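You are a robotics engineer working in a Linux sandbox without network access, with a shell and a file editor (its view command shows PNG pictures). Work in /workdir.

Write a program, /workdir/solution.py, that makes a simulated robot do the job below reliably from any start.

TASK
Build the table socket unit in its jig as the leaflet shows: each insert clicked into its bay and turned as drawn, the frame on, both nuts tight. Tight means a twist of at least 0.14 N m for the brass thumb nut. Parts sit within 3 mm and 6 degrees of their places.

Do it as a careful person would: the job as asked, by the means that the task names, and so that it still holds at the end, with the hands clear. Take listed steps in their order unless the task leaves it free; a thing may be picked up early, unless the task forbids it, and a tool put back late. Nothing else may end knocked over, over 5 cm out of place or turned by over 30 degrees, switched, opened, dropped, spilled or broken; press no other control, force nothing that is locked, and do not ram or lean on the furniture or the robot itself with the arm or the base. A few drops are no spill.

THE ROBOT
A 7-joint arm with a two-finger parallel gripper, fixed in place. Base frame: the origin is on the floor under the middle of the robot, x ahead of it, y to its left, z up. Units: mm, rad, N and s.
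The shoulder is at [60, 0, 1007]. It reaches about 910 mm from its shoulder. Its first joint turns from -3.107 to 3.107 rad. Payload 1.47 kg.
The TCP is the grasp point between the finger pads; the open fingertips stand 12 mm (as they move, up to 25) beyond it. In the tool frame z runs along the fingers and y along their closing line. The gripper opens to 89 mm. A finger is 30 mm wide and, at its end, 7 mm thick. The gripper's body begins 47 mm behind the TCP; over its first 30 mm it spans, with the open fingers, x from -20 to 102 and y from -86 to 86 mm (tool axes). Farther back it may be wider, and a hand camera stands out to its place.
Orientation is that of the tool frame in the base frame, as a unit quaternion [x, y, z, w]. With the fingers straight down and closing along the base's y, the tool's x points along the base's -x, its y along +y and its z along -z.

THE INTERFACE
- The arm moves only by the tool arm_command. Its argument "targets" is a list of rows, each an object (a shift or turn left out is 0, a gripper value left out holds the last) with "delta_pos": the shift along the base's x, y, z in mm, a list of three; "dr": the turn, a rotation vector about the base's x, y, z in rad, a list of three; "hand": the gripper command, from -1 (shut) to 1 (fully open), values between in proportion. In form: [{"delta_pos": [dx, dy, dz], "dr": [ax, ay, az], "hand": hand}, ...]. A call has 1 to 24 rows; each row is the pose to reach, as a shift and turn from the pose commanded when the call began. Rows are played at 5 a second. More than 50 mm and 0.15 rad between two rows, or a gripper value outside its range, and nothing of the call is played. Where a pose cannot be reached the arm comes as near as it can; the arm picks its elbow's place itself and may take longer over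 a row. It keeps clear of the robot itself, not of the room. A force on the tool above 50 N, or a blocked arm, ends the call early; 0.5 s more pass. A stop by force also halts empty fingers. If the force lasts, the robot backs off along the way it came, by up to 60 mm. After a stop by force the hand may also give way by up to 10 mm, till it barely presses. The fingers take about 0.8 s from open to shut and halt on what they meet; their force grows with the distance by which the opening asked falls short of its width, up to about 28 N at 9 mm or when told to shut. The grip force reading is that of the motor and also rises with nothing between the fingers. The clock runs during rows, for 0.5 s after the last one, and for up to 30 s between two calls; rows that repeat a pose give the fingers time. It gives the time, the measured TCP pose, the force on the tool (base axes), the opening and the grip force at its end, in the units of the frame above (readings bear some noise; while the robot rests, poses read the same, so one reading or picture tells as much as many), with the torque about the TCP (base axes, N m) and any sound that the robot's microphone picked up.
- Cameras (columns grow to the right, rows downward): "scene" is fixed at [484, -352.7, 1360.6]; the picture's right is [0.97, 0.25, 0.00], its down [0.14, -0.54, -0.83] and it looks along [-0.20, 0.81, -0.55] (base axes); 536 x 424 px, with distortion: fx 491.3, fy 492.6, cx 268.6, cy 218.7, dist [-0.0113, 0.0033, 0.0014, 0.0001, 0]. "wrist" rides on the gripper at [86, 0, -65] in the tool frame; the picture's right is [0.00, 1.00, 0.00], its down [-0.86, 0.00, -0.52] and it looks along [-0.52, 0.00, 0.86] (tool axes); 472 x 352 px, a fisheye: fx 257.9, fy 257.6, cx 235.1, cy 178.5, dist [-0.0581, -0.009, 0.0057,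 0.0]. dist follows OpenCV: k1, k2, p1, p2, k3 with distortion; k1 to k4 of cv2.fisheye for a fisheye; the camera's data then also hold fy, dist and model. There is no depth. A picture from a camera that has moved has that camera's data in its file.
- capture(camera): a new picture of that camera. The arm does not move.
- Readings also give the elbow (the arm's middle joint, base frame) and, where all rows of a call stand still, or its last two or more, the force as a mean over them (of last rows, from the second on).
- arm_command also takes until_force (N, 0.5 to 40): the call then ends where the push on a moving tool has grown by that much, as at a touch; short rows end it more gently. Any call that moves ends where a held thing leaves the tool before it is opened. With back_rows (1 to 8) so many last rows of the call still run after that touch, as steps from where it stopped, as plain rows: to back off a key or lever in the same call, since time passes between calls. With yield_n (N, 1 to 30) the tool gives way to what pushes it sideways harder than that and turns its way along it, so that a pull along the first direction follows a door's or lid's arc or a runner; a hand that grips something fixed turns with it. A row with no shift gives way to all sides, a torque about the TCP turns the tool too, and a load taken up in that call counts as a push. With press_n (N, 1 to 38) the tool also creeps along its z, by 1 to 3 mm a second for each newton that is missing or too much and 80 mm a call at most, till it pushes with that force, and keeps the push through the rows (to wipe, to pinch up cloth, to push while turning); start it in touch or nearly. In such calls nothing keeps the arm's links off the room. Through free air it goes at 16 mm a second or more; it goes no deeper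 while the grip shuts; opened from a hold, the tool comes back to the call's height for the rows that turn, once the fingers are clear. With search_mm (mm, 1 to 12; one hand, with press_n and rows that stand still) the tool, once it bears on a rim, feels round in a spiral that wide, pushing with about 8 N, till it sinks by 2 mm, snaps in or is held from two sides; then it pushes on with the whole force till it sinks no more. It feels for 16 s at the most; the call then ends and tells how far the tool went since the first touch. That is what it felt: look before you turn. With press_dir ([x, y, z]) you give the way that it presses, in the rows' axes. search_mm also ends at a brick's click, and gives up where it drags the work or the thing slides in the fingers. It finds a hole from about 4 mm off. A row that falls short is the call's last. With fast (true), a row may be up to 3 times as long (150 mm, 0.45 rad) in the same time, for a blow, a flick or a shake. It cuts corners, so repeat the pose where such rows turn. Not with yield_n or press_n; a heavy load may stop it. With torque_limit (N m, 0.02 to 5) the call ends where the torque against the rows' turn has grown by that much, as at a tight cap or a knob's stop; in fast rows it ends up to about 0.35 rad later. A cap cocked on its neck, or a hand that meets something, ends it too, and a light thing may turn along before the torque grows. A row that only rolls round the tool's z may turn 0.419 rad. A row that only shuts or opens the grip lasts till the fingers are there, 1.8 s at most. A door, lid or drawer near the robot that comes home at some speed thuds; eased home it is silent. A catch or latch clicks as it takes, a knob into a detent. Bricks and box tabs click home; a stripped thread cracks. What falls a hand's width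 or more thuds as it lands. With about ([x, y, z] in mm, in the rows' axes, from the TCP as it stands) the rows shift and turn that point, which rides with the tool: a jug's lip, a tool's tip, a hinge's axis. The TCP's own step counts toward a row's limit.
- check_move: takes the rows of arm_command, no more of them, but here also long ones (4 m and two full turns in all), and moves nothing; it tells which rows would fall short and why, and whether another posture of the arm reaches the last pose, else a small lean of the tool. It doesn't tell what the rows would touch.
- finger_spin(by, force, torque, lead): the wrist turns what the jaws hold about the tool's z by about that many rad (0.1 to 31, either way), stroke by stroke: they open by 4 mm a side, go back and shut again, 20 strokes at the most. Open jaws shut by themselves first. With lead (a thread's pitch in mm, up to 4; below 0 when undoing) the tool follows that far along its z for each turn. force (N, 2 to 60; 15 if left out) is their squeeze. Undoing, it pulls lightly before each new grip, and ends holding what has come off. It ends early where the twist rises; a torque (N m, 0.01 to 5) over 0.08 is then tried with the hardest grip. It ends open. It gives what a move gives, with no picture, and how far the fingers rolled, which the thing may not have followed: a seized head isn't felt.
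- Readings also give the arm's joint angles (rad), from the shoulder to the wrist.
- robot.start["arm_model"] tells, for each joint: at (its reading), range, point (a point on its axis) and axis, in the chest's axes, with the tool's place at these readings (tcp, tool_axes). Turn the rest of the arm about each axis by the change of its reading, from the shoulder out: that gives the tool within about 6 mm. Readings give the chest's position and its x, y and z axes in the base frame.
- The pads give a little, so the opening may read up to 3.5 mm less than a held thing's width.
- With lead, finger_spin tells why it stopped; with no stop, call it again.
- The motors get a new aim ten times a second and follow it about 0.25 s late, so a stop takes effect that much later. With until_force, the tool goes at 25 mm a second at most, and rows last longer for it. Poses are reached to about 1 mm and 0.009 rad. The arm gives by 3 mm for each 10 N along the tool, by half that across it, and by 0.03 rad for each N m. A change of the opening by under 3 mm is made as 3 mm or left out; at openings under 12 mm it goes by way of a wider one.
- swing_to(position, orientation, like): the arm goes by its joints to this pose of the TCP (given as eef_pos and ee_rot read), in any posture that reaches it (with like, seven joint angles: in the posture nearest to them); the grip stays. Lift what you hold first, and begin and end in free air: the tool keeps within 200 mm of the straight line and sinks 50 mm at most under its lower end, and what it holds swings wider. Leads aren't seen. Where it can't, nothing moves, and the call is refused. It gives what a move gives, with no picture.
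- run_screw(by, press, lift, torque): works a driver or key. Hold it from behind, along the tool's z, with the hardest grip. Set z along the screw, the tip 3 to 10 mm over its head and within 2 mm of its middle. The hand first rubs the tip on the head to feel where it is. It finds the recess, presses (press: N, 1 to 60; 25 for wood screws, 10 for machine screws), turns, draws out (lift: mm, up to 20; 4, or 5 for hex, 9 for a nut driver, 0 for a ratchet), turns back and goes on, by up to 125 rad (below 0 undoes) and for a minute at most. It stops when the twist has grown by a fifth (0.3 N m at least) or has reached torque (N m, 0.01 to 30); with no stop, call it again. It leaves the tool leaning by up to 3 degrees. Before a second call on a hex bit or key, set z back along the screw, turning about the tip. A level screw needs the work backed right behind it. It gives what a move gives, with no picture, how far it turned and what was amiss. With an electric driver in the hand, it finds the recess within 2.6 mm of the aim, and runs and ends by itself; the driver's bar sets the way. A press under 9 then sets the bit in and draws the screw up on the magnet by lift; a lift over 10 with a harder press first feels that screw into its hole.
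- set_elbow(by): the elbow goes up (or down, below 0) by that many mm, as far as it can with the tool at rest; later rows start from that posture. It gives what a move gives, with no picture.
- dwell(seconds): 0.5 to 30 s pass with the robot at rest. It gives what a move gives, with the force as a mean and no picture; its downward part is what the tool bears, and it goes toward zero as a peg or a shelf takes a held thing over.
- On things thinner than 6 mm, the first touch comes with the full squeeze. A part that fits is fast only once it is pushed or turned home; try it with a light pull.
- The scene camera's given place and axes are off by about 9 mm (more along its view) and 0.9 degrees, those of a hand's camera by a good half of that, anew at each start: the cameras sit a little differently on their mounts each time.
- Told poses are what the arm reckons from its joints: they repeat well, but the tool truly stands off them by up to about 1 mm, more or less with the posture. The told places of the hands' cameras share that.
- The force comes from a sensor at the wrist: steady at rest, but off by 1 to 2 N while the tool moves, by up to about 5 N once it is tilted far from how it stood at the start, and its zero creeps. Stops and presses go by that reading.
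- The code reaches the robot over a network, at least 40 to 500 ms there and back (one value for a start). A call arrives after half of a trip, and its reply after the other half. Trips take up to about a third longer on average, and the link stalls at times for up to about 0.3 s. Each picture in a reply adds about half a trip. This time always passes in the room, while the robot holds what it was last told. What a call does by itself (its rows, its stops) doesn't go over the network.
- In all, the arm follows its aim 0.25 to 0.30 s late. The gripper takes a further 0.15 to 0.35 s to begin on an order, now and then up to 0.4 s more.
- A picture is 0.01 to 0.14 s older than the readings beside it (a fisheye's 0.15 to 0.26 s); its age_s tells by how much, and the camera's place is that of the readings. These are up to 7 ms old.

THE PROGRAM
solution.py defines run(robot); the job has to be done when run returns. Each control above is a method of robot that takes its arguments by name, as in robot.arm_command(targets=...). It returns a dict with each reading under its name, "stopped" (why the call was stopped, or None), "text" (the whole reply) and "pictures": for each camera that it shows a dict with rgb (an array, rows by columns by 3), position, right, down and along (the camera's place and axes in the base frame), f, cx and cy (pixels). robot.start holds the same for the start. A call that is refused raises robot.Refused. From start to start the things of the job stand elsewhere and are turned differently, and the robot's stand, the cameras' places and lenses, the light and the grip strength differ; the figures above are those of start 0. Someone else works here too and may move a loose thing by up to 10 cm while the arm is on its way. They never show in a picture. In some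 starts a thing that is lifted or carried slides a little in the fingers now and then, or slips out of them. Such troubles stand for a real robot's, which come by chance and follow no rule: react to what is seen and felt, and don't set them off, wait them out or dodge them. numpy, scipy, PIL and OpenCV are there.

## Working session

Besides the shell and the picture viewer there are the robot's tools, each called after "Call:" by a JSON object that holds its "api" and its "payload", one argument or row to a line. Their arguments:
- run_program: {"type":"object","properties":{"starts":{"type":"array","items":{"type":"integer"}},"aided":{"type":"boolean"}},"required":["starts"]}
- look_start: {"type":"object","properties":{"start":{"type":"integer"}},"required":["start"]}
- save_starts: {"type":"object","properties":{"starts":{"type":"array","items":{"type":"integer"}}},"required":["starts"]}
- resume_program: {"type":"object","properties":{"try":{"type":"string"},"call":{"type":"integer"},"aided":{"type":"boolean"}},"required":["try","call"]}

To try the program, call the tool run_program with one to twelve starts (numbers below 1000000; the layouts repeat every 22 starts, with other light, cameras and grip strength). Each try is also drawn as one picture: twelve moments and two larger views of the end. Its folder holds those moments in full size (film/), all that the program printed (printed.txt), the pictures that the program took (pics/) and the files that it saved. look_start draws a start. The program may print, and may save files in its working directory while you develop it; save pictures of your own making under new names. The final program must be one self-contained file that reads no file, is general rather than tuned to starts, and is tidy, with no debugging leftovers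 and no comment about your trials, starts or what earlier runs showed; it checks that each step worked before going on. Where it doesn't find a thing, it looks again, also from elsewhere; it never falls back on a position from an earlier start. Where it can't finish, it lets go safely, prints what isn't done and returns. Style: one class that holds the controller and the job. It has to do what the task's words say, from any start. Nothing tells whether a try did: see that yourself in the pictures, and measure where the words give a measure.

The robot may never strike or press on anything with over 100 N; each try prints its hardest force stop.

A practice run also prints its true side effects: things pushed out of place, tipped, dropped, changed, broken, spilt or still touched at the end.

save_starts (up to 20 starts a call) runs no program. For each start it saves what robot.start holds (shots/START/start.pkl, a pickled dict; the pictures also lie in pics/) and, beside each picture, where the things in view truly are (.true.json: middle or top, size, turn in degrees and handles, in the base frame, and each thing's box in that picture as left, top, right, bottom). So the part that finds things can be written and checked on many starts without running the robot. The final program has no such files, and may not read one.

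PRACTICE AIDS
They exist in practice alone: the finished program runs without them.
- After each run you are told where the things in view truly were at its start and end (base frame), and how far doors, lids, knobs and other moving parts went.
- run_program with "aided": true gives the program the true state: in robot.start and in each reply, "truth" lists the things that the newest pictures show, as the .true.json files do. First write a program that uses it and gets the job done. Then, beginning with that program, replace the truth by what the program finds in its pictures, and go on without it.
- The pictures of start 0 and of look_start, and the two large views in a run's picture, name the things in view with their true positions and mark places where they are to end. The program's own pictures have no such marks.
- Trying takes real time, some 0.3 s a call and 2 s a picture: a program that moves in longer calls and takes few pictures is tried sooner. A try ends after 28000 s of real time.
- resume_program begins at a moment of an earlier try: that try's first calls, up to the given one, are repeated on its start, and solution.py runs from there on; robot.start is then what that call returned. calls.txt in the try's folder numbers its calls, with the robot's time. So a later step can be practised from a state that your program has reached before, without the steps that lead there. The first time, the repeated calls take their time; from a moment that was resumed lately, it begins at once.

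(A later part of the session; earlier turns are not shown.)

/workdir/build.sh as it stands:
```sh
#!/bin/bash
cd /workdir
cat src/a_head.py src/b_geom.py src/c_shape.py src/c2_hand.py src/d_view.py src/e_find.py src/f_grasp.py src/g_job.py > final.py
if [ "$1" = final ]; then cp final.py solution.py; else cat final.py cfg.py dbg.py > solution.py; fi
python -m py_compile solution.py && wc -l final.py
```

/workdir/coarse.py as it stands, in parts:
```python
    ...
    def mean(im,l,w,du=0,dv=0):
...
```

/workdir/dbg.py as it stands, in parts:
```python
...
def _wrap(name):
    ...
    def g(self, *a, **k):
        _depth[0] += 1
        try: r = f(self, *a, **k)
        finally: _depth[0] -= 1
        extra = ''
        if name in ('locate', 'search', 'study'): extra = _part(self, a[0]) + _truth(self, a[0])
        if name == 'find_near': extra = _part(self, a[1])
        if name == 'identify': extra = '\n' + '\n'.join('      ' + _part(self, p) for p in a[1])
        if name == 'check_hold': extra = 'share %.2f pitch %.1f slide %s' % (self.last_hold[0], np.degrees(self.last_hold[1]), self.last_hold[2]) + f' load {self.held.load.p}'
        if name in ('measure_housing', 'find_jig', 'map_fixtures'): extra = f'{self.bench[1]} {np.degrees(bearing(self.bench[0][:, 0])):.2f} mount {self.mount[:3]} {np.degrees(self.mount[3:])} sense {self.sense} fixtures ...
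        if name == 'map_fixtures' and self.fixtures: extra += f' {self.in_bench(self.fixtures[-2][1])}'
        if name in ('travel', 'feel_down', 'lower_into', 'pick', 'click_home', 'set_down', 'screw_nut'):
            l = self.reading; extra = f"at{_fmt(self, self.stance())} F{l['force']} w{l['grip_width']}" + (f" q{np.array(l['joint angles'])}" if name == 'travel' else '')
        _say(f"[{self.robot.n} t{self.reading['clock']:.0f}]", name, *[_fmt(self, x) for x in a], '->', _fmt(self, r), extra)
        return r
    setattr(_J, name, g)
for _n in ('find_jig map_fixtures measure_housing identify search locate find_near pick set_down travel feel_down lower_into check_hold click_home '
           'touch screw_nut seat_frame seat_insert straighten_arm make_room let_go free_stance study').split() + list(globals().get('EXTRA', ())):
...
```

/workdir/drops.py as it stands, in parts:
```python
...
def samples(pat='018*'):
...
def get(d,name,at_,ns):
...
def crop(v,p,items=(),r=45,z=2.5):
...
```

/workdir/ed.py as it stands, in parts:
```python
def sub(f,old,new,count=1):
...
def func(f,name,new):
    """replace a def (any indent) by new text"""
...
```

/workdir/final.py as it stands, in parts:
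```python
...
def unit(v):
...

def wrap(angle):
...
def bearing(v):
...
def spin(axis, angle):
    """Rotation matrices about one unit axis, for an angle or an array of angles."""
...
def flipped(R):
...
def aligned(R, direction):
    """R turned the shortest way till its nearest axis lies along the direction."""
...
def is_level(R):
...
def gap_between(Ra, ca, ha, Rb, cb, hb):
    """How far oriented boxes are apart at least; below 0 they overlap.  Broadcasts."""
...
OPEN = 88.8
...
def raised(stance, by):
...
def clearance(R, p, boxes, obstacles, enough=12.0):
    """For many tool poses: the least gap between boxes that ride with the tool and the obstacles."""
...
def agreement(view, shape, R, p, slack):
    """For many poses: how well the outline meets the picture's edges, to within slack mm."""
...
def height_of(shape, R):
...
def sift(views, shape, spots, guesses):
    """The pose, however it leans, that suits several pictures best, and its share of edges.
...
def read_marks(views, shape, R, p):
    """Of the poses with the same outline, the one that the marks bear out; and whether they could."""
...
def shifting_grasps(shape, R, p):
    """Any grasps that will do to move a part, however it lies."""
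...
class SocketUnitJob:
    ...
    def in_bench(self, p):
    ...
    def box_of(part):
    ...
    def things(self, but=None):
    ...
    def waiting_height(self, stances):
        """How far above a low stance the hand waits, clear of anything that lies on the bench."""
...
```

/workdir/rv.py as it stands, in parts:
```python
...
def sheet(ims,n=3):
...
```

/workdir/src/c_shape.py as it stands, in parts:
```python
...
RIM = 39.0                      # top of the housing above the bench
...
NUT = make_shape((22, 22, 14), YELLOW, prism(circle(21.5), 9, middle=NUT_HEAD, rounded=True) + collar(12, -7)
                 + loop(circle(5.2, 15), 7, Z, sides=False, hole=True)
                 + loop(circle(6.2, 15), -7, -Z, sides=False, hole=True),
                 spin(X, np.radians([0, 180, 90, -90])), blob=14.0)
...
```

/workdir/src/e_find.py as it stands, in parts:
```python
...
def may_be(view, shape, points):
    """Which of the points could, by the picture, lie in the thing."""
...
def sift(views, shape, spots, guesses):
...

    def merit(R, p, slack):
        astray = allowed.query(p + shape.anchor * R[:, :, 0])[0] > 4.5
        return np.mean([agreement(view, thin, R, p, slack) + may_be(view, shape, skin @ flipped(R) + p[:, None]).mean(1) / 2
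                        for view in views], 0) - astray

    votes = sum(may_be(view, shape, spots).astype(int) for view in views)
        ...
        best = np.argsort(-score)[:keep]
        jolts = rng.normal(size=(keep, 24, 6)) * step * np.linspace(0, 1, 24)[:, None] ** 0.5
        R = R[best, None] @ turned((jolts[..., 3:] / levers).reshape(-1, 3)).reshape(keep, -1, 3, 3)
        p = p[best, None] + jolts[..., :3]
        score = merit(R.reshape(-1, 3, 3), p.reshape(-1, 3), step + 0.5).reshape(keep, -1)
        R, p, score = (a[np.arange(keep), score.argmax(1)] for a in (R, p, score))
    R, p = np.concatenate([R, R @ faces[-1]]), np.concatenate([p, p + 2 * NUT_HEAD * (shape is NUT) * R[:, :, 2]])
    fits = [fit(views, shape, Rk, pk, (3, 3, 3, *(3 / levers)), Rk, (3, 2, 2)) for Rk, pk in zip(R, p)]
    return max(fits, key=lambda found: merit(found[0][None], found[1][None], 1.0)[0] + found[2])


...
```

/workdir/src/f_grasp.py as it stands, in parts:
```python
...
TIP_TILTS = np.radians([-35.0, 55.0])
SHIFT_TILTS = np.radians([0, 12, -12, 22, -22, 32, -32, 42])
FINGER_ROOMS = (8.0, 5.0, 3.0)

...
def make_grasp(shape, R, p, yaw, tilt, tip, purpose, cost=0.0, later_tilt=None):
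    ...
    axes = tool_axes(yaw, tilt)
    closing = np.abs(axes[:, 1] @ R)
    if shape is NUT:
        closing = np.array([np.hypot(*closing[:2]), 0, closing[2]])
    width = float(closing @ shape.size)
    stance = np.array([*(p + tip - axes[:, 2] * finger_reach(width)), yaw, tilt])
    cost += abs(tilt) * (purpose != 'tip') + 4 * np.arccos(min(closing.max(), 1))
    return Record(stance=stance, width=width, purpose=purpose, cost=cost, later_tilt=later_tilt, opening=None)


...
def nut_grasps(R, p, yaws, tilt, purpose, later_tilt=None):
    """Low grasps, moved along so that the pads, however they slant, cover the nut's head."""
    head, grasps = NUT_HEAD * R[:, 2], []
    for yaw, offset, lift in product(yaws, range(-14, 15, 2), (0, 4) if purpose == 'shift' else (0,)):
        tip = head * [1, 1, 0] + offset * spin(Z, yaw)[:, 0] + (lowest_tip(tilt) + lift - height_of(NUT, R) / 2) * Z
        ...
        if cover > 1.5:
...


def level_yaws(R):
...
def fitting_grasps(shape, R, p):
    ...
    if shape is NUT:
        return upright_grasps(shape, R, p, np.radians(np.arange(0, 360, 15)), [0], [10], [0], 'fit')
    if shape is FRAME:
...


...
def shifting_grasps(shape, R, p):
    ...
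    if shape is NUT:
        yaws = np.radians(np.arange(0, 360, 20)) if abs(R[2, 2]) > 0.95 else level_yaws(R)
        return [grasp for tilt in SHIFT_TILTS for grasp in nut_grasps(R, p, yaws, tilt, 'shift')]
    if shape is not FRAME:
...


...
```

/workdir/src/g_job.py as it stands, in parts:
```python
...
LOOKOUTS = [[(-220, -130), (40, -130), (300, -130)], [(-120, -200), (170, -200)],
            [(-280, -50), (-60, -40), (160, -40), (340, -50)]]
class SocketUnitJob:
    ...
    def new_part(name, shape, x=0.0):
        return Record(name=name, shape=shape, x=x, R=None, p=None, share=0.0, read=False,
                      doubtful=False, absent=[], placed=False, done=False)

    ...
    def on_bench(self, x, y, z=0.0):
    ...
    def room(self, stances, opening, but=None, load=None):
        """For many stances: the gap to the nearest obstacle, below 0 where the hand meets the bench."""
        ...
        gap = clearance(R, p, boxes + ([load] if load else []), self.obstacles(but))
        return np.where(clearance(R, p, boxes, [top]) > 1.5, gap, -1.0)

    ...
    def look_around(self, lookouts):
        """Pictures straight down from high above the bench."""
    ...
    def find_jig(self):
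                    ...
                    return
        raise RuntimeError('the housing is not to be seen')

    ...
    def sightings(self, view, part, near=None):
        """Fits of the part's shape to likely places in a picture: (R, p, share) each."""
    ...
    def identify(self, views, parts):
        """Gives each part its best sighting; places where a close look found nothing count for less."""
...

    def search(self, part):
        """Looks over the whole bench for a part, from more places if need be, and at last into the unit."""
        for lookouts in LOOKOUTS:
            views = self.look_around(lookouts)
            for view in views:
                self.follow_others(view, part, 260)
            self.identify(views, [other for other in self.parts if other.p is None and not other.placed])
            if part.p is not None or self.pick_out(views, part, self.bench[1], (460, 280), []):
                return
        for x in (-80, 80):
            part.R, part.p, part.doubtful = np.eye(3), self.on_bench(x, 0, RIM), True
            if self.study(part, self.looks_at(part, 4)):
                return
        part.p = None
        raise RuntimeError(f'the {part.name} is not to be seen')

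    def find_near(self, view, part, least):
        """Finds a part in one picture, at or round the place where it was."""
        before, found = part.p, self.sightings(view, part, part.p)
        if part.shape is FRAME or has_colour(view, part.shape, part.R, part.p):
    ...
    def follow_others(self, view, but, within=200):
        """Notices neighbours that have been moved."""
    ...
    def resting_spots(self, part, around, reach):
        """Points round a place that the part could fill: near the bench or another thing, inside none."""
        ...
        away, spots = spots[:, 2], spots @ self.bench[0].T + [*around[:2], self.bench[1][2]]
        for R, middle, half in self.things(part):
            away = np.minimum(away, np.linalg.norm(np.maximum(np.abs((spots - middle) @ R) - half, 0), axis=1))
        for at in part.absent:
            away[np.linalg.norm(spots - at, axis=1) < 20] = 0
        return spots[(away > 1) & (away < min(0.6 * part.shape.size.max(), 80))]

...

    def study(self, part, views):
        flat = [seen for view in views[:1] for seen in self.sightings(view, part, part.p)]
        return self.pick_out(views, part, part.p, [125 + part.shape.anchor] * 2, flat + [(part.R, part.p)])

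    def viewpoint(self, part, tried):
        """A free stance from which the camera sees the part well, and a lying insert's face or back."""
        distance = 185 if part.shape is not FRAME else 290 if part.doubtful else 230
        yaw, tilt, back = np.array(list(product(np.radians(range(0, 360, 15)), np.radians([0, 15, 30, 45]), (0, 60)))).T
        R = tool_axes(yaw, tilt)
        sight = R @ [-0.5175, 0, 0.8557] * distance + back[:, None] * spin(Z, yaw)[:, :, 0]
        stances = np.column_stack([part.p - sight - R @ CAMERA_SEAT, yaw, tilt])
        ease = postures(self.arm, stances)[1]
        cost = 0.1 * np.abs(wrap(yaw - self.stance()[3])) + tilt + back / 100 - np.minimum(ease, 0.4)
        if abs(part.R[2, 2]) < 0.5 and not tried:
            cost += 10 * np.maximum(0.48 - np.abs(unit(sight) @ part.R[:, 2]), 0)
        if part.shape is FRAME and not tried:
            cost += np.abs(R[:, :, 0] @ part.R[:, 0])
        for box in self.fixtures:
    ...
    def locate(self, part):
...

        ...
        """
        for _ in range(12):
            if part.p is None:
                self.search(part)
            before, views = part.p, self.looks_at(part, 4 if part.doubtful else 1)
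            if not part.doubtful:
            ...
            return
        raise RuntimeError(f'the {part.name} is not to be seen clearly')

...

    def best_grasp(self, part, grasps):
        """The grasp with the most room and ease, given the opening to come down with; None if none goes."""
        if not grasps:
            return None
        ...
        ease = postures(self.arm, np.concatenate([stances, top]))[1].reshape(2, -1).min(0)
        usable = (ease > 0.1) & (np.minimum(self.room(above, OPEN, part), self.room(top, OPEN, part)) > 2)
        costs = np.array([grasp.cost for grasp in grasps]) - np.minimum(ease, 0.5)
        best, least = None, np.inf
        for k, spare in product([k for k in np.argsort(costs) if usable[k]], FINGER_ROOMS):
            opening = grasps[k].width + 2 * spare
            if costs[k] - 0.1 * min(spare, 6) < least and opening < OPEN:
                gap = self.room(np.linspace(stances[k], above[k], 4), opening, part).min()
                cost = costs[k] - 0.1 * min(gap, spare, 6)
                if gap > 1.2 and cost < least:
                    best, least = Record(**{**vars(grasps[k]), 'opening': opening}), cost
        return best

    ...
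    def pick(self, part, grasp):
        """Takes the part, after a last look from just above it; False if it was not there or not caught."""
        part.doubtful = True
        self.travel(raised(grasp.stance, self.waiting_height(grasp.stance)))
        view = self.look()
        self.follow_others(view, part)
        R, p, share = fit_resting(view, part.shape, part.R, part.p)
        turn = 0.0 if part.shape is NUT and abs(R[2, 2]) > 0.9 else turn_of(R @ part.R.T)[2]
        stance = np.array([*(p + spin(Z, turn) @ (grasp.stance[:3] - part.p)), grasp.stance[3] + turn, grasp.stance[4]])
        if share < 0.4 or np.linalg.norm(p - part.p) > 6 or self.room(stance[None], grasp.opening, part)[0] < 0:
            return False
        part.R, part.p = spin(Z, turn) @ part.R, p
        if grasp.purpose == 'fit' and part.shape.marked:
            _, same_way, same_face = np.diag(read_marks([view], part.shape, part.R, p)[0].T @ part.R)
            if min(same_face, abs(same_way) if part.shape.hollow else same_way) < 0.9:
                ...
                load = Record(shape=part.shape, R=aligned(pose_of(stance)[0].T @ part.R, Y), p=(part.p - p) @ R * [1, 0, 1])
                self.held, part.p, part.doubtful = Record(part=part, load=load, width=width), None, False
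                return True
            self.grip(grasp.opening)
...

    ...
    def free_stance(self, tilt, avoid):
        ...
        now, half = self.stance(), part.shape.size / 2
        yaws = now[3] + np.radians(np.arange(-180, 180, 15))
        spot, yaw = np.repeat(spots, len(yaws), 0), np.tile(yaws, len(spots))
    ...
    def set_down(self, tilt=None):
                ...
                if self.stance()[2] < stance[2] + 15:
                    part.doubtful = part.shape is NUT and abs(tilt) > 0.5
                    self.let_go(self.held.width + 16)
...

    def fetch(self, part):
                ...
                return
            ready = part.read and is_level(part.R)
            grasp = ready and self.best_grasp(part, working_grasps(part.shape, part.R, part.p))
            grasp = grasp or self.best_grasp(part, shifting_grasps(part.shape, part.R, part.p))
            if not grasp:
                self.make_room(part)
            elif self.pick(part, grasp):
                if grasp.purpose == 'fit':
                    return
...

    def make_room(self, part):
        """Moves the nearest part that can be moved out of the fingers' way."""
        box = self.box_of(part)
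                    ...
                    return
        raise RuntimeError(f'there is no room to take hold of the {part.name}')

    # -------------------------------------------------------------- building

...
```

```bash
cd /workdir; cat > tmp/e8.py <<'E'
import sys; sys.path.insert(0,'/workdir')
from ed import *
G='g_job.py'
func(G,'search','''
    def search(self, part):
        """Sets the part's pose to one likely place after another: seen from high above, or in the unit."""
        for lookouts in LOOKOUTS * 2:
            views = self.look_around(lookouts)
            for view in views:
                self.follow_others(view, part, 260)
            self.identify(views, [other for other in self.parts if other.p is None and not other.placed])
            if part.p is None and views:
                part.R, part.p, _ = sift(views, part.shape, self.resting_spots(part, self.bench[1], (460, 280)), [])
                part.doubtful = True
            yield
            if lookouts is LOOKOUTS[1]:
                for x in (-80, 80):
                    part.R, part.p, part.doubtful = np.eye(3), self.on_bench(x, 0, RIM), True
                    yield
            if lookouts is LOOKOUTS[-1]:
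                part.absent = []
''')
func(G,'pick_out','')
func(G,'study','''
    def study(self, part, views):
        """Finds a part that may lie askew or on other things, from several close pictures."""
        if len(views) < 2:
            return False
        guesses = self.sightings(views[0], part, part.p) + [(part.R, part.p)]
        R, p, share = sift(views, part.shape, self.resting_spots(part, part.p, [125 + part.shape.anchor] * 2), guesses)
        if share < (0.57 if part.shape.grey else 0.47):
            return False
        if part.shape is NUT:
            R = R @ spin(Z, bearing(R[2]))
        resting = self.bench[1][2] + height_of(part.shape, aligned(R, Z)) / 2
        if is_level(R) or abs(p[2] - resting) < 1.5 and np.abs(R[2]).max() > 0.99:
            R, p[2] = aligned(R, Z), resting if p[2] < resting + 2.5 else p[2]
        part.R, part.p, part.share = R, p, share
        return True
''')
sub(G,'''        for _ in range(12):
            if part.p is None:
                self.search(part)
''','''        search = self.search(part)
        for _ in range(16):
            if part.p is None:
                next(search, None)
            if part.p is None:
                break
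''')
sub(G,"is not to be seen clearly')","is not to be seen')")
sub(G,'''doubtful=False, absent=[], placed=False''','''doubtful=False, absent=[], missed=[], placed=False''')
sub(G,'''        costs = np.array([grasp.cost for grasp in grasps]) - np.minimum(ease, 0.5)
''','''        costs = np.array([grasp.cost for grasp in grasps]) - np.minimum(ease, 0.5)
        for stance in part.missed:
            apart = np.linalg.norm((stances - stance)[:, :3], axis=1) + 40 * np.abs(wrap(stances - stance)[:, 3:]).sum(1)
            costs += 0.4 * np.maximum(1 - apart / 25, 0)
''')
sub(G,'''        """Takes the part, after a last look from just above it; False if it was not there or not caught."""
        part.doubtful = True
''','''        """Takes the part, after a last look from just above it; False if it was not there or not caught.

        Where four looks have since shown it at the place of a miss, they count for more than that one.
        """
        borne_out = any(np.linalg.norm((stance - grasp.stance)[:3]) < 25 for stance in part.missed)
        part.doubtful, part.missed = True, part.missed + [grasp.stance]
''')
sub(G,'''        if share < 0.4 or np.linalg.norm(p - part.p) > 6 or self.room(stance[None], grasp.opening, part)[0] < 0:
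            return False
        part.R, part.p = spin(Z, turn) @ part.R, p
        if grasp.purpose == 'fit' and part.shape.marked:
''','''        if (share > (0.3 if part.shape is NUT else 0.4) and np.linalg.norm(p - part.p) < 6
                and self.room(stance[None], grasp.opening, part)[0] > 0):
            part.R, part.p = spin(Z, turn) @ part.R, p
        elif borne_out:
            stance = grasp.stance
        else:
            return False
        if grasp.purpose == 'fit' and part.shape.marked and not borne_out:
''')
sub(G,'''read_marks([view], part.shape, part.R, p)[0]''','''read_marks([view], part.shape, part.R, part.p)[0]''')
sub(G,'''                self.held, part.p, part.doubtful = Record(part=part, load=load, width=width), None, False
''','''                self.held = Record(part=part, load=load, width=width)
                part.p, part.doubtful, part.missed = None, False, []
''')
sub(G,'''            ready = part.read and is_level(part.R)
''','''            ready = part.read and is_level(part.R) and len(part.missed) % 4 < 3
''')
sub(G,"part.doubtful = part.shape is NUT and abs(tilt) > 0.5","part.doubtful = part.shape is NUT and abs(tilt) > 0.25")
F='f_grasp.py'
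sub(F,'''SHIFT_TILTS =''','''TOPPLE_TILT = np.radians(-20.0)     # from here an upturned nut sinks on to its rim by itself
SHIFT_TILTS =''')
sub(F,"product(yaws, range(-14, 15, 2), (0, 4) if purpose == 'shift' else (0,))","product(yaws, range(-13, 14, 2), (0, 4) if purpose == 'shift' else (0,))")
sub(F,'''        if shape is NUT:
            grasps += nut_grasps(R, p, [yaw] if rising else np.radians(np.arange(0, 360, 20)), tilt, 'tip', later)
''','''        if shape is NUT and rising:
            grasps += nut_grasps(R, p, [yaw], tilt, 'tip', later)
        elif shape is NUT:
            grasps += nut_grasps(R, p, ALL_ROUND, tilt, 'tip', max(later, TOPPLE_TILT))
''')
sub(F,'''FINGER_ROOMS =''','''ALL_ROUND = np.radians(np.arange(0, 360, 15))
FINGER_ROOMS =''')
sub(F,"np.radians(np.arange(0, 360, 15)), [0], [10]","ALL_ROUND, [0], [10]")
sub(F,'''        yaws = np.radians(np.arange(0, 360, 20)) if abs(R[2, 2]) > 0.95 else level_yaws(R)
''','''        yaws = level_yaws(R)[0] + ALL_ROUND
''')
sub(G,"yaws = now[3] + np.radians(np.arange(-180, 180, 15))","yaws = now[3] + wrap(ALL_ROUND)")
E
python tmp/e8.py; ./build.sh; sed -i "s/identify search locate/identify locate/; s/('locate', 'search', 'study')/('locate', 'study')/" dbg.py; python t_sift.py nut 4 2>&1 | cut -c1-150
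```

```text
1620 final.py
0 start10 left t [-96.  50.   7.] 0 off 28 | err 0.8 tilt 0 share 0.82  6s  shift tilt 0 w22 o32 c-1.3 2s
2 start10 right  [  8. 169.  11.] 150 off 136 | err 136.7 tilt 0 share 0.00  5s BAD False
8 start12 left t [-155.   70.    6.] 180 off 65 | err 2.3 tilt 180 share 0.89  4s  tip tilt 55 w22 o38 c-0.7 0s
10 start12 right  [38.  2. 25.] 180 off 43 | err 43.0 tilt 0 share 0.00  4s BAD False
16 _start4 left t [-94. 108.  11.] 133 off 83 | err 2.2 tilt 135 share 0.84  6s  None
18 _start4 right  [11. -7. 25.] 180 off 40 | err 155.0 tilt 132 share 0.86  6s BAD None
24 _start5 left t [-99.  51.   6.] 0 off 27 | err 1.1 tilt 0 share 0.83  6s  shift tilt 0 w22 o32 c-1.3 2s
26 _start5 right  [13. -8. 25.] 180 off 41 | err 128.5 tilt 0 share 0.80  6s BAD shift tilt 12 w22 o38 c-1.1 2s
32 _start9 left t [-121.   74.    7.] 180 off 51 | err 0.5 tilt 180 share 0.86  6s  shift tilt 0 w22 o38 c-1.0 1s
34 _start9 right  [-11. -11.  30.] 90 off 48 | err 48.5 tilt 0 share 0.00  4s BAD False
```

```bash
cd /workdir; cat > tmp/t.py <<'E'
import sys; sys.path.insert(0,'/workdir')
from drops import *
S=list(samples()); ims=[]
for i in (2,16):
    job,part,V,t=get(*S[i]); c=np.array(t['centre'],float)
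    ims+=[crop(v,c,r=60,z=2.5) for v in V]
    print(len(job.fixtures),[(job.in_bench(b[1]).round(),b[2]) for b in job.fixtures[7:]])
    part.p=c.copy(); ok=job.study(part,V); print(ok,job.in_bench(part.p),(job.bench[0].T@part.R).round(2),part.share)
    print([round(float(gap_between(*job.box_of(part),*b)),1) for b in job.things(part)])
    G=shifting_grasps(NUT,part.R,part.p); st=np.array([g.stance for g in G]); r=job.room(st,28,part); 
    ab=job.room(raised(st,job.waiting_height(st)),OPEN,part); print(len(G),np.sort(r)[-5:],np.sort(np.minimum(r,ab))[-5:])
sheet(ims,4)
E
python tmp/t.py
```

```text
10 [(array([121.,  -0.,  12.]), array([14. , 35. , 12.5])), (array([-113.,   -0.,   31.]), array([ 3.,  3., 31.])), (array([113.,   0.,  31.]), array([ 3.,  3., 31.]))]
True [-96.2   50.54   7.  ] [[-0.05  1.    0.  ]
 [-1.   -0.05  0.  ]
 [ 0.    0.    1.  ]] 0.7910574243616004
[108.0, 169.2, 214.2, 1.0, 10.5, 65.9, 5.1, 192.7, 37.2, 197.4, 136.9, 97.8, 257.3, 339.6, 167.4, 80.6, 184.4, 134.1, 134.1, 278.8, -13.8, 274.2, 302.2]
2880 [2.62 2.62 2.62 2.62 2.62] [2.62 2.62 2.62 2.62 2.62]
10 [(array([121.,  -0.,  12.]), array([14. , 35. , 12.5])), (array([-113.,   -0.,   31.]), array([ 3.,  3., 31.])), (array([113.,   0.,  31.]), array([ 3.,  3., 31.]))]
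True [-92.72 108.02  12.53] [[-0.14  0.98 -0.13]
 [ 0.7   0.19  0.68]
 [ 0.7  -0.   -0.72]] 0.8305900758877084
[-2.8, 43.2, 88.2, 55.4, 64.9, 72.7, 58.4, 186.5, 90.4, 189.5, 130.0, 256.3, 175.0, 225.3, 85.3, 158.8, 171.2, 198.7, 223.2, 171.2, 28.3, 269.7, 296.7]
3264 [-2.04 -1.95 -1.93 -0.46 -0.17] [-2.04 -1.95 -1.93 -0.46 -0.17]
```

View /workdir/tmp/v.png

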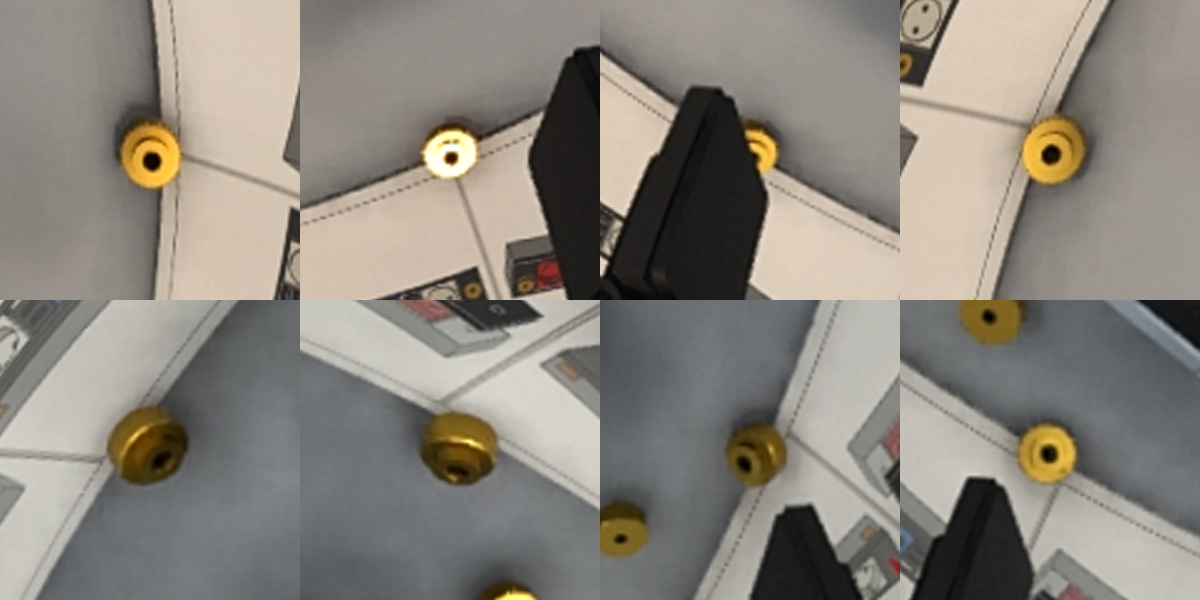

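```bash
cd /workdir; cat > tmp/e9.py <<'E'
import sys; sys.path.insert(0,'/workdir')
from ed import *
G='g_job.py'
sub(G,'''        for R, middle, half in self.things(part):
            away = np.minimum(away, np.linalg.norm(np.maximum(np.abs((spots - middle) @ R) - half, 0), axis=1))
''','''        for k, (R, middle, half) in enumerate(self.things(part)):
            beyond = np.abs((spots - middle) @ R) - half + 6 * (k < len(self.fixtures))
            away = np.minimum(away, np.linalg.norm(np.maximum(beyond, 0), axis=1))
''')
sub(G,"min(0.6 * part.shape.size.max(), 80))]","min(0.5 * part.shape.size.max() + 8, 80))]")
E_='e_find.py'
sub(E_,'''    def merit(R, p, slack):
        astray = allowed.query(p + shape.anchor * R[:, :, 0])[0] > 4.5
        return np.mean([agreement(view, thin, R, p, slack) + may_be(view, shape, skin @ flipped(R) + p[:, None]).mean(1) / 2
                        for view in views], 0) - astray
''','''    def astray(R, p):
        return allowed.query(p + shape.anchor * R[..., 0])[0] > 4.5

    def merit(R, p, slack):
        points = skin @ flipped(R) + p[:, None]
        return np.mean([agreement(view, thin, R, p, slack) + may_be(view, shape, points).mean(1) / 2
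                        for view in views], 0) - 2 * astray(R, p)
''')
sub(E_,'''    return max(fits, key=lambda found: merit(found[0][None], found[1][None], 1.0)[0] + found[2])
''','''    R, p, share = max(fits, key=lambda found: merit(found[0][None], found[1][None], 1.0)[0] + found[2])
    return R, p, 0.0 if astray(R, p) else share
''')
sub('f_grasp.py',"(0, 4) if purpose == 'shift'","(0, 4, 9) if purpose == 'shift'")
E
python tmp/e9.py; ./build.sh; python tmp/t.py; python t_sift.py all 4 2>&1 | cut -c1-150
```

```text
1625 final.py
10 [(array([121.,  -0.,  12.]), array([14. , 35. , 12.5])), (array([-113.,   -0.,   31.]), array([ 3.,  3., 31.])), (array([113.,   0.,  31.]), array([ 3.,  3., 31.]))]
False [  7.95 168.68  11.18] [[ 0.71 -0.71  0.  ]
 [ 0.71  0.71  0.  ]
 [ 0.    0.    1.  ]] 0.8934735664511739
[-9.6, 51.7, 96.7, 115.1, 124.6, 118.1, 164.8, 153.5, 189.6, 178.2, 130.6, 260.5, 420.0, 304.2, 275.4, 207.1, 311.7, 259.7, 259.7, 339.1, 130.8, 197.4, 231.4]
2880 [2.16 2.46 2.58 3.93 4.23] [2.16 2.46 2.58 3.93 4.23]
10 [(array([121.,  -0.,  12.]), array([14. , 35. , 12.5])), (array([-113.,   -0.,   31.]), array([ 3.,  3., 31.])), (array([113.,   0.,  31.]), array([ 3.,  3., 31.]))]
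True [-92.74 108.08  12.5 ] [[-0.12  0.98 -0.12]
 [ 0.71  0.17  0.69]
 [ 0.7  -0.   -0.72]] 0.8438029330541907
[-2.7, 43.2, 88.2, 55.6, 65.1, 71.9, 58.6, 186.7, 90.6, 189.7, 130.2, 256.1, 175.1, 225.4, 84.5, 158.4, 171.4, 197.1, 223.4, 171.4, 28.3, 269.9, 296.9]
3264 [-1.99 -1.81 -1.7  -0.23  0.06] [-1.99 -1.81 -1.7  -0.23  0.06]
/workdir/t_sift.py:14: RuntimeWarning: invalid value encountered in arccos
  e=np.linalg.norm(p-c); tilt=np.degrees(np.arccos(R[2,2]))
0 start10 left t [-96.  50.   7.] 0 off 28 | err 0.8 tilt nan share 0.81  6s  shift tilt 0 w22 o32 c-1.3 2s
1 start10 yellow [-79. -55.  22.] 90 off 30 | err 0.5 tilt 90 share 0.71  4s  shift tilt 0 w32 o48 c0.1 0s
2 start10 right  [  8. 169.  11.] 150 off 136 | err 136.7 tilt 0 share 0.00  4s BAD False
3 start10 white  [-122.   72.   22.] 21 off 26 | err 0.7 tilt 21 share 0.93  10s  shift tilt -12 w45 o61 c0.5 0s
4 start10 black  [ 110. -105.   11.] 90 off 90 | err 0.6 tilt 90 share 0.91  12s  shift tilt 0 w32 o48 c0.1 0s
5 start10 blue n [ 5. -7. 50.] 28 off 25 | err 1.2 tilt 29 share 0.68  6s  shift tilt 0 w24 o40 c0.1 0s
6 start10 green  [ 75. -65.  16.] 0 off 64 | err 0.2 tilt nan share 0.73  5s  fit tilt 0 w22 o32 c0.0 0s
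7 start10 face f [-77.  31.  33.] 30 off 14 | err 0.6 tilt 29 share 0.75  13s  shift tilt -2 w56 o72 c3.8 0s
8 start12 left t [-155.   70.    6.] 180 off 65 | err 2.3 tilt 180 share 0.90  5s  tip tilt 55 w22 o38 c-0.7 0s
9 start12 yellow [-73.  -5.  40.] 90 off 32 | err 2.1 tilt 89 share 0.71  5s  shift tilt 0 w33 o39 c0.1 0s
10 start12 right  [38.  2. 25.] 180 off 43 | err 43.0 tilt 0 share 0.00  4s BAD False
11 start12 white  [-72.  59.  18.] 7 off 47 | err 1.6 tilt 7 share 0.77  11s  shift tilt 0 w46 o62 c0.1 0s
12 start12 black  [ 287. -104.   15.] 180 off 196 | err 195.8 tilt 0 share 0.00  11s BAD False
13 start12 blue n [-27.   1.  45.] 90 off 43 | err 1.3 tilt 90 share 0.74  5s  shift tilt 0 w32 o48 c0.4 0s
14 start12 green  [ 104. -117.   10.] 90 off 111 | err 1.8 tilt 90 share 0.91  5s  tip tilt -35 w45 o55 c0.0 0s
15 start12 face f [-48.  69.  36.] 14 off 35 | err 1.8 tilt 14 share 0.80  13s  shift tilt -1 w58 o74 c0.7 0s
16 _start4 left t [-94. 108.  11.] 133 off 83 | err 2.2 tilt 135 share 0.84  7s  None
17 _start4 yellow [-65.  -4.  43.] 36 off 38 | err 1.7 tilt 36 share 0.64  5s  shift tilt 0 w22 o38 c0.0 0s
18 _start4 right  [11. -7. 25.] 180 off 40 | err 155.2 tilt 132 share 0.85  6s BAD None
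19 _start4 white  [-106.   64.   15.] 0 off 21 | err 1.7 tilt 0 share 0.84  10s  fit tilt 0 w45 o61 c0.0 0s
20 _start4 black  [198. -29.  10.] 90 off 86 | err 1.9 tilt 90 share 0.94  11s  shift tilt 0 w32 o38 c0.0 0s
21 _start4 blue n [-46.   4.  47.] 89 off 60 | err 1.4 tilt 85 share 0.71  5s  shift tilt 0 w36 o52 c0.6 0s
22 _start4 green  [  33. -114.   17.] 90 off 64 | err 2.2 tilt 89 share 0.75  5s  shift tilt 0 w32 o48 c0.0 0s
23 _start4 face f [-66.  18.  52.] 33 off 20 | err 2.1 tilt 33 share 0.76  13s  shift tilt 3 w57 o73 c3.1 0s
24 _start5 left t [-99.  51.   6.] 0 off 27 | err 1.1 tilt 0 share 0.83  7s  shift tilt 0 w22 o38 c-1.3 2s
25 _start5 yellow [-72. -10.  41.] 90 off 28 | err 0.9 tilt 89 share 0.68  5s  shift tilt 0 w33 o49 c0.3 0s
26 _start5 right  [13. -8. 25.] 180 off 41 | err 127.5 tilt 173 share 0.49  6s BAD shift tilt 0 w23 o39 c-1.1 1s
27 _start5 white  [-160.   73.   15.] 0 off 50 | err 1.1 tilt nan share 0.88  11s  shift tilt 12 w45 o61 c0.2 0s
28 _start5 black  [ 116. -155.   10.] 90 off 140 | err 140.0 tilt 0 share 0.00  11s BAD False
29 _start5 blue n [15. 93. 10.] 90 off 76 | err 1.0 tilt 90 share 0.91  5s  shift tilt -12 w32 o48 c0.2 0s
30 _start5 green  [  18. -105.   17.] 82 off 51 | err 0.8 tilt 82 share 0.84  5s  shift tilt 0 w36 o52 c0.6 0s
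31 _start5 face f [-77.  29.  42.] 33 off 15 | err 1.1 tilt 33 share 0.75  13s  shift tilt -0 w55 o71 c4.1 0s
32 _start9 left t [-121.   74.    7.] 180 off 51 | err 0.5 tilt nan share 0.86  6s  shift tilt 0 w22 o38 c-1.0 1s
33 _start9 yellow [-64. -17.  49.] 96 off 32 | err 1.0 tilt 94 share 0.78  5s  shift tilt 0 w34 o50 c0.3 0s
34 _start9 right  [-11. -11.  30.] 90 off 48 | err 48.5 tilt 0 share 0.00  4s BAD False
35 _start9 white  [-100.   63.   24.] 27 off 24 | err 0.6 tilt 26 share 0.81  11s  shift tilt 0 w45 o51 c0.3 0s
36 _start9 black  [190. -18.  11.] 90 off 77 | err 0.4 tilt 90 share 0.93  12s  shift tilt -22 w45 o61 c0.4 0s
37 _start9 blue n [ 5.  2. 51.] 109 off 17 | err 1.1 tilt 111 share 0.67  5s  shift tilt 0 w45 o61 c0.0 0s
38 _start9 green  [  13. -177.   11.] 90 off 123 | err 0.8 tilt 90 share 0.89  5s  tip tilt -35 w45 o61 c0.0 0s
39 _start9 face f [-76.  18.  56.] 23 off 23 | err 0.7 tilt 23 share 0.78  13s  shift tilt -1 w58 o74 c2.6 0s
```

```bash
cd /workdir; cat > tmp/e10.py <<'E'
import sys; sys.path.insert(0,'/workdir')
from ed import *
G='g_job.py'
sub(G,'''    def best_grasp(self, part, grasps):
        """The grasp with the most room and ease, given the opening to come down with; None if none goes."""
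''','''    def best_grasp(self, part, grasps, least_gap=1.2):
        """The grasp with the most room and ease, given the opening to come down with; None if none goes."""
''')
sub(G,'''        usable = (ease > 0.1) & (np.minimum(self.room(above, OPEN, part), self.room(top, OPEN, part)) > 2)
''','''        usable = (ease > 0.1) & (np.minimum(self.room(above, OPEN, part), self.room(top, OPEN, part)) > 2)
        usable &= self.room(stances, min(grasp.width for grasp in grasps) + 6, part) > least_gap - 4
''')
sub(G,'''                cost = costs[k] - 0.1 * min(gap, spare, 6)
                if gap > 1.2 and cost < least:
                    best, least = Record(**{**vars(grasps[k]), 'opening': opening}), cost
''','''                cost = costs[k] - 0.1 * min(gap, spare, 6) + max(1.2 - gap, 0)
                if gap > least_gap and cost < least:
                    best, least = Record(**vars(grasps[k]), opening=opening, gap=gap), cost
''')
sub('f_grasp.py',', later_tilt=later_tilt, opening=None)',', later_tilt=later_tilt)')
sub(G,"self.room(stance[None], grasp.opening, part)[0] > 0):","self.room(stance[None], grasp.opening, part)[0] > min(grasp.gap - 1.2, 0)):")
sub(G,"return np.where(clearance(R, p, boxes, [top]) > 1.5, gap, -1.0)","return np.where(clearance(R, p, boxes, [top]) > 1.5, gap, np.minimum(gap, -6.0))")
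sub(G,'''            if not grasp:
                self.make_room(part)
            elif self.pick(part, grasp):
''','''            if not grasp and self.make_room(part):
                continue
            grasp = grasp or self.best_grasp(part, shifting_grasps(part.shape, part.R, part.p), -3.0)
            if not grasp:
                raise RuntimeError(f'there is no room to take hold of the {part.name}')
            if self.pick(part, grasp):
''')
sub(G,'''        """Moves the nearest part that can be moved out of the fingers' way."""''','''        """Moves the nearest part that can be moved out of the fingers' way; False if there is none."""''')
sub(G,'''                    return
        raise RuntimeError(f'there is no room to take hold of the {part.name}')
''','''                    return True
        return False
''')
E
python tmp/e10.py; ./build.sh; cat > tmp/t.py <<'E'
import sys; sys.path.insert(0,'/workdir')
from drops import *
import time
S=list(samples()); ims=[]
for i in (2,16):
    job,part,V,t=get(*S[i]); c=np.array(t['centre'],float)
    sp=job.resting_spots(part,c,[20,20]); print(KDTree(sp).query(c)); R,p,sh=sift(V,NUT,sp,[]); print(p-c,sh)
    part.p=c.copy(); ok=job.study(part,V); print(ok,job.in_bench(part.p),part.share)
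    t0=time.time(); g=job.best_grasp(part,shifting_grasps(NUT,part.R,part.p),-3); print(g,time.time()-t0)
E
python tmp/t.py
```

```text
1629 final.py
(0.18461734434197297, np.int64(186))
[ 1.32 -0.08 -2.27] 0.7452618308019059
False [  7.95 168.68  11.18] 0.8934735664511739
namespace(stance=array([443.93, 629.93, 774.56,   3.93,  -0.21]), width=22.0, purpose='shift', cost=np.float64(-0.6167726807754743), later_tilt=None, opening=38.0, gap=np.float64(2.51779904183023)) 1.8784959316253662
(0.2121063688872482, np.int64(187))
[ 1.28 -0.49  1.75] 0.8459854811070183
True [-92.74 108.08  12.5 ] 0.8438029330541907
namespace(stance=array([471.8 , 588.59, 771.51,   3.83,  -0.21]), width=24.16745461289006, purpose='shift', cost=np.float64(0.4045769033930997), later_tilt=None, opening=30.16745461289006, gap=np.float64(-2.747189954303032)) 2.0732791423797607
```

```bash
cd /workdir; cat > tmp/t.py <<'E'
import sys; sys.path.insert(0,'/workdir')
from drops import *
S=list(samples())
job,part,V,t=get(*S[2]); c=np.array(t['centre'],float)
sp=job.resting_spots(part,c,[125,125]); votes=sum(may_be(v,NUT,sp).astype(int) for v in V); odds=4.0**votes*(votes>1)
near=np.linalg.norm(sp-c,axis=1)<8
print(len(sp),odds[near].sum()/odds.sum(),votes[near],np.bincount(votes))
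R,p,sh=sift(V,NUT,sp,[]); print(job.in_bench(p),sh)
print([(job.in_bench(s[1]).round(),s[2]) for s in job.sightings(V[0],part,c)])
E
python tmp/t.py
```

```text
14232 0.11575091575091576 [4 4 3 3 3 3 3 4 4 3 3 3 3 3 2 3 3 3 3 3 2 3 3 3 3 3 3 3 3] [13632   342   109    94    55]
[-95.64  50.83  12.11] 0.519032515016
[(array([ 10., 169.,   7.]), 0.7208393134243629), (array([-96.,  51.,   7.]), 0.643784558623687)]
```

```bash
cd /workdir; python - <<'E'
from ed import *
sub('g_job.py',"- half + 6 * (k < len(self.fixtures))","- half + (6 if k < len(self.fixtures) else -4)")
E
./build.sh; python tmp/t.py; cat > cfg.py <<'E'
DROP, DROP_MAX, SKIP, SEED = dict(nut=0.6, frame=0.5, insert=0.35), 2, 0, 1
E
./build.sh; (python t_sift.py yellow,blue,white,face 4 2>&1 | grep -E "BAD|None" | cut -c1-150)
```

```text
1629 final.py
14499 0.1490566037735849 [4 4 3 3 3 3 3 4 4 3 3 3 3 3 2 3 3 3 3 3 2 3 3 3 3 3 3 3 3] [13903   361   108    90    37]
[  9.   169.81   8.81] 0.733861957579347
[(array([ 10., 169.,   7.]), 0.7208393134243629), (array([-96.,  51.,   7.]), 0.643784558623687)]
1629 final.py
```

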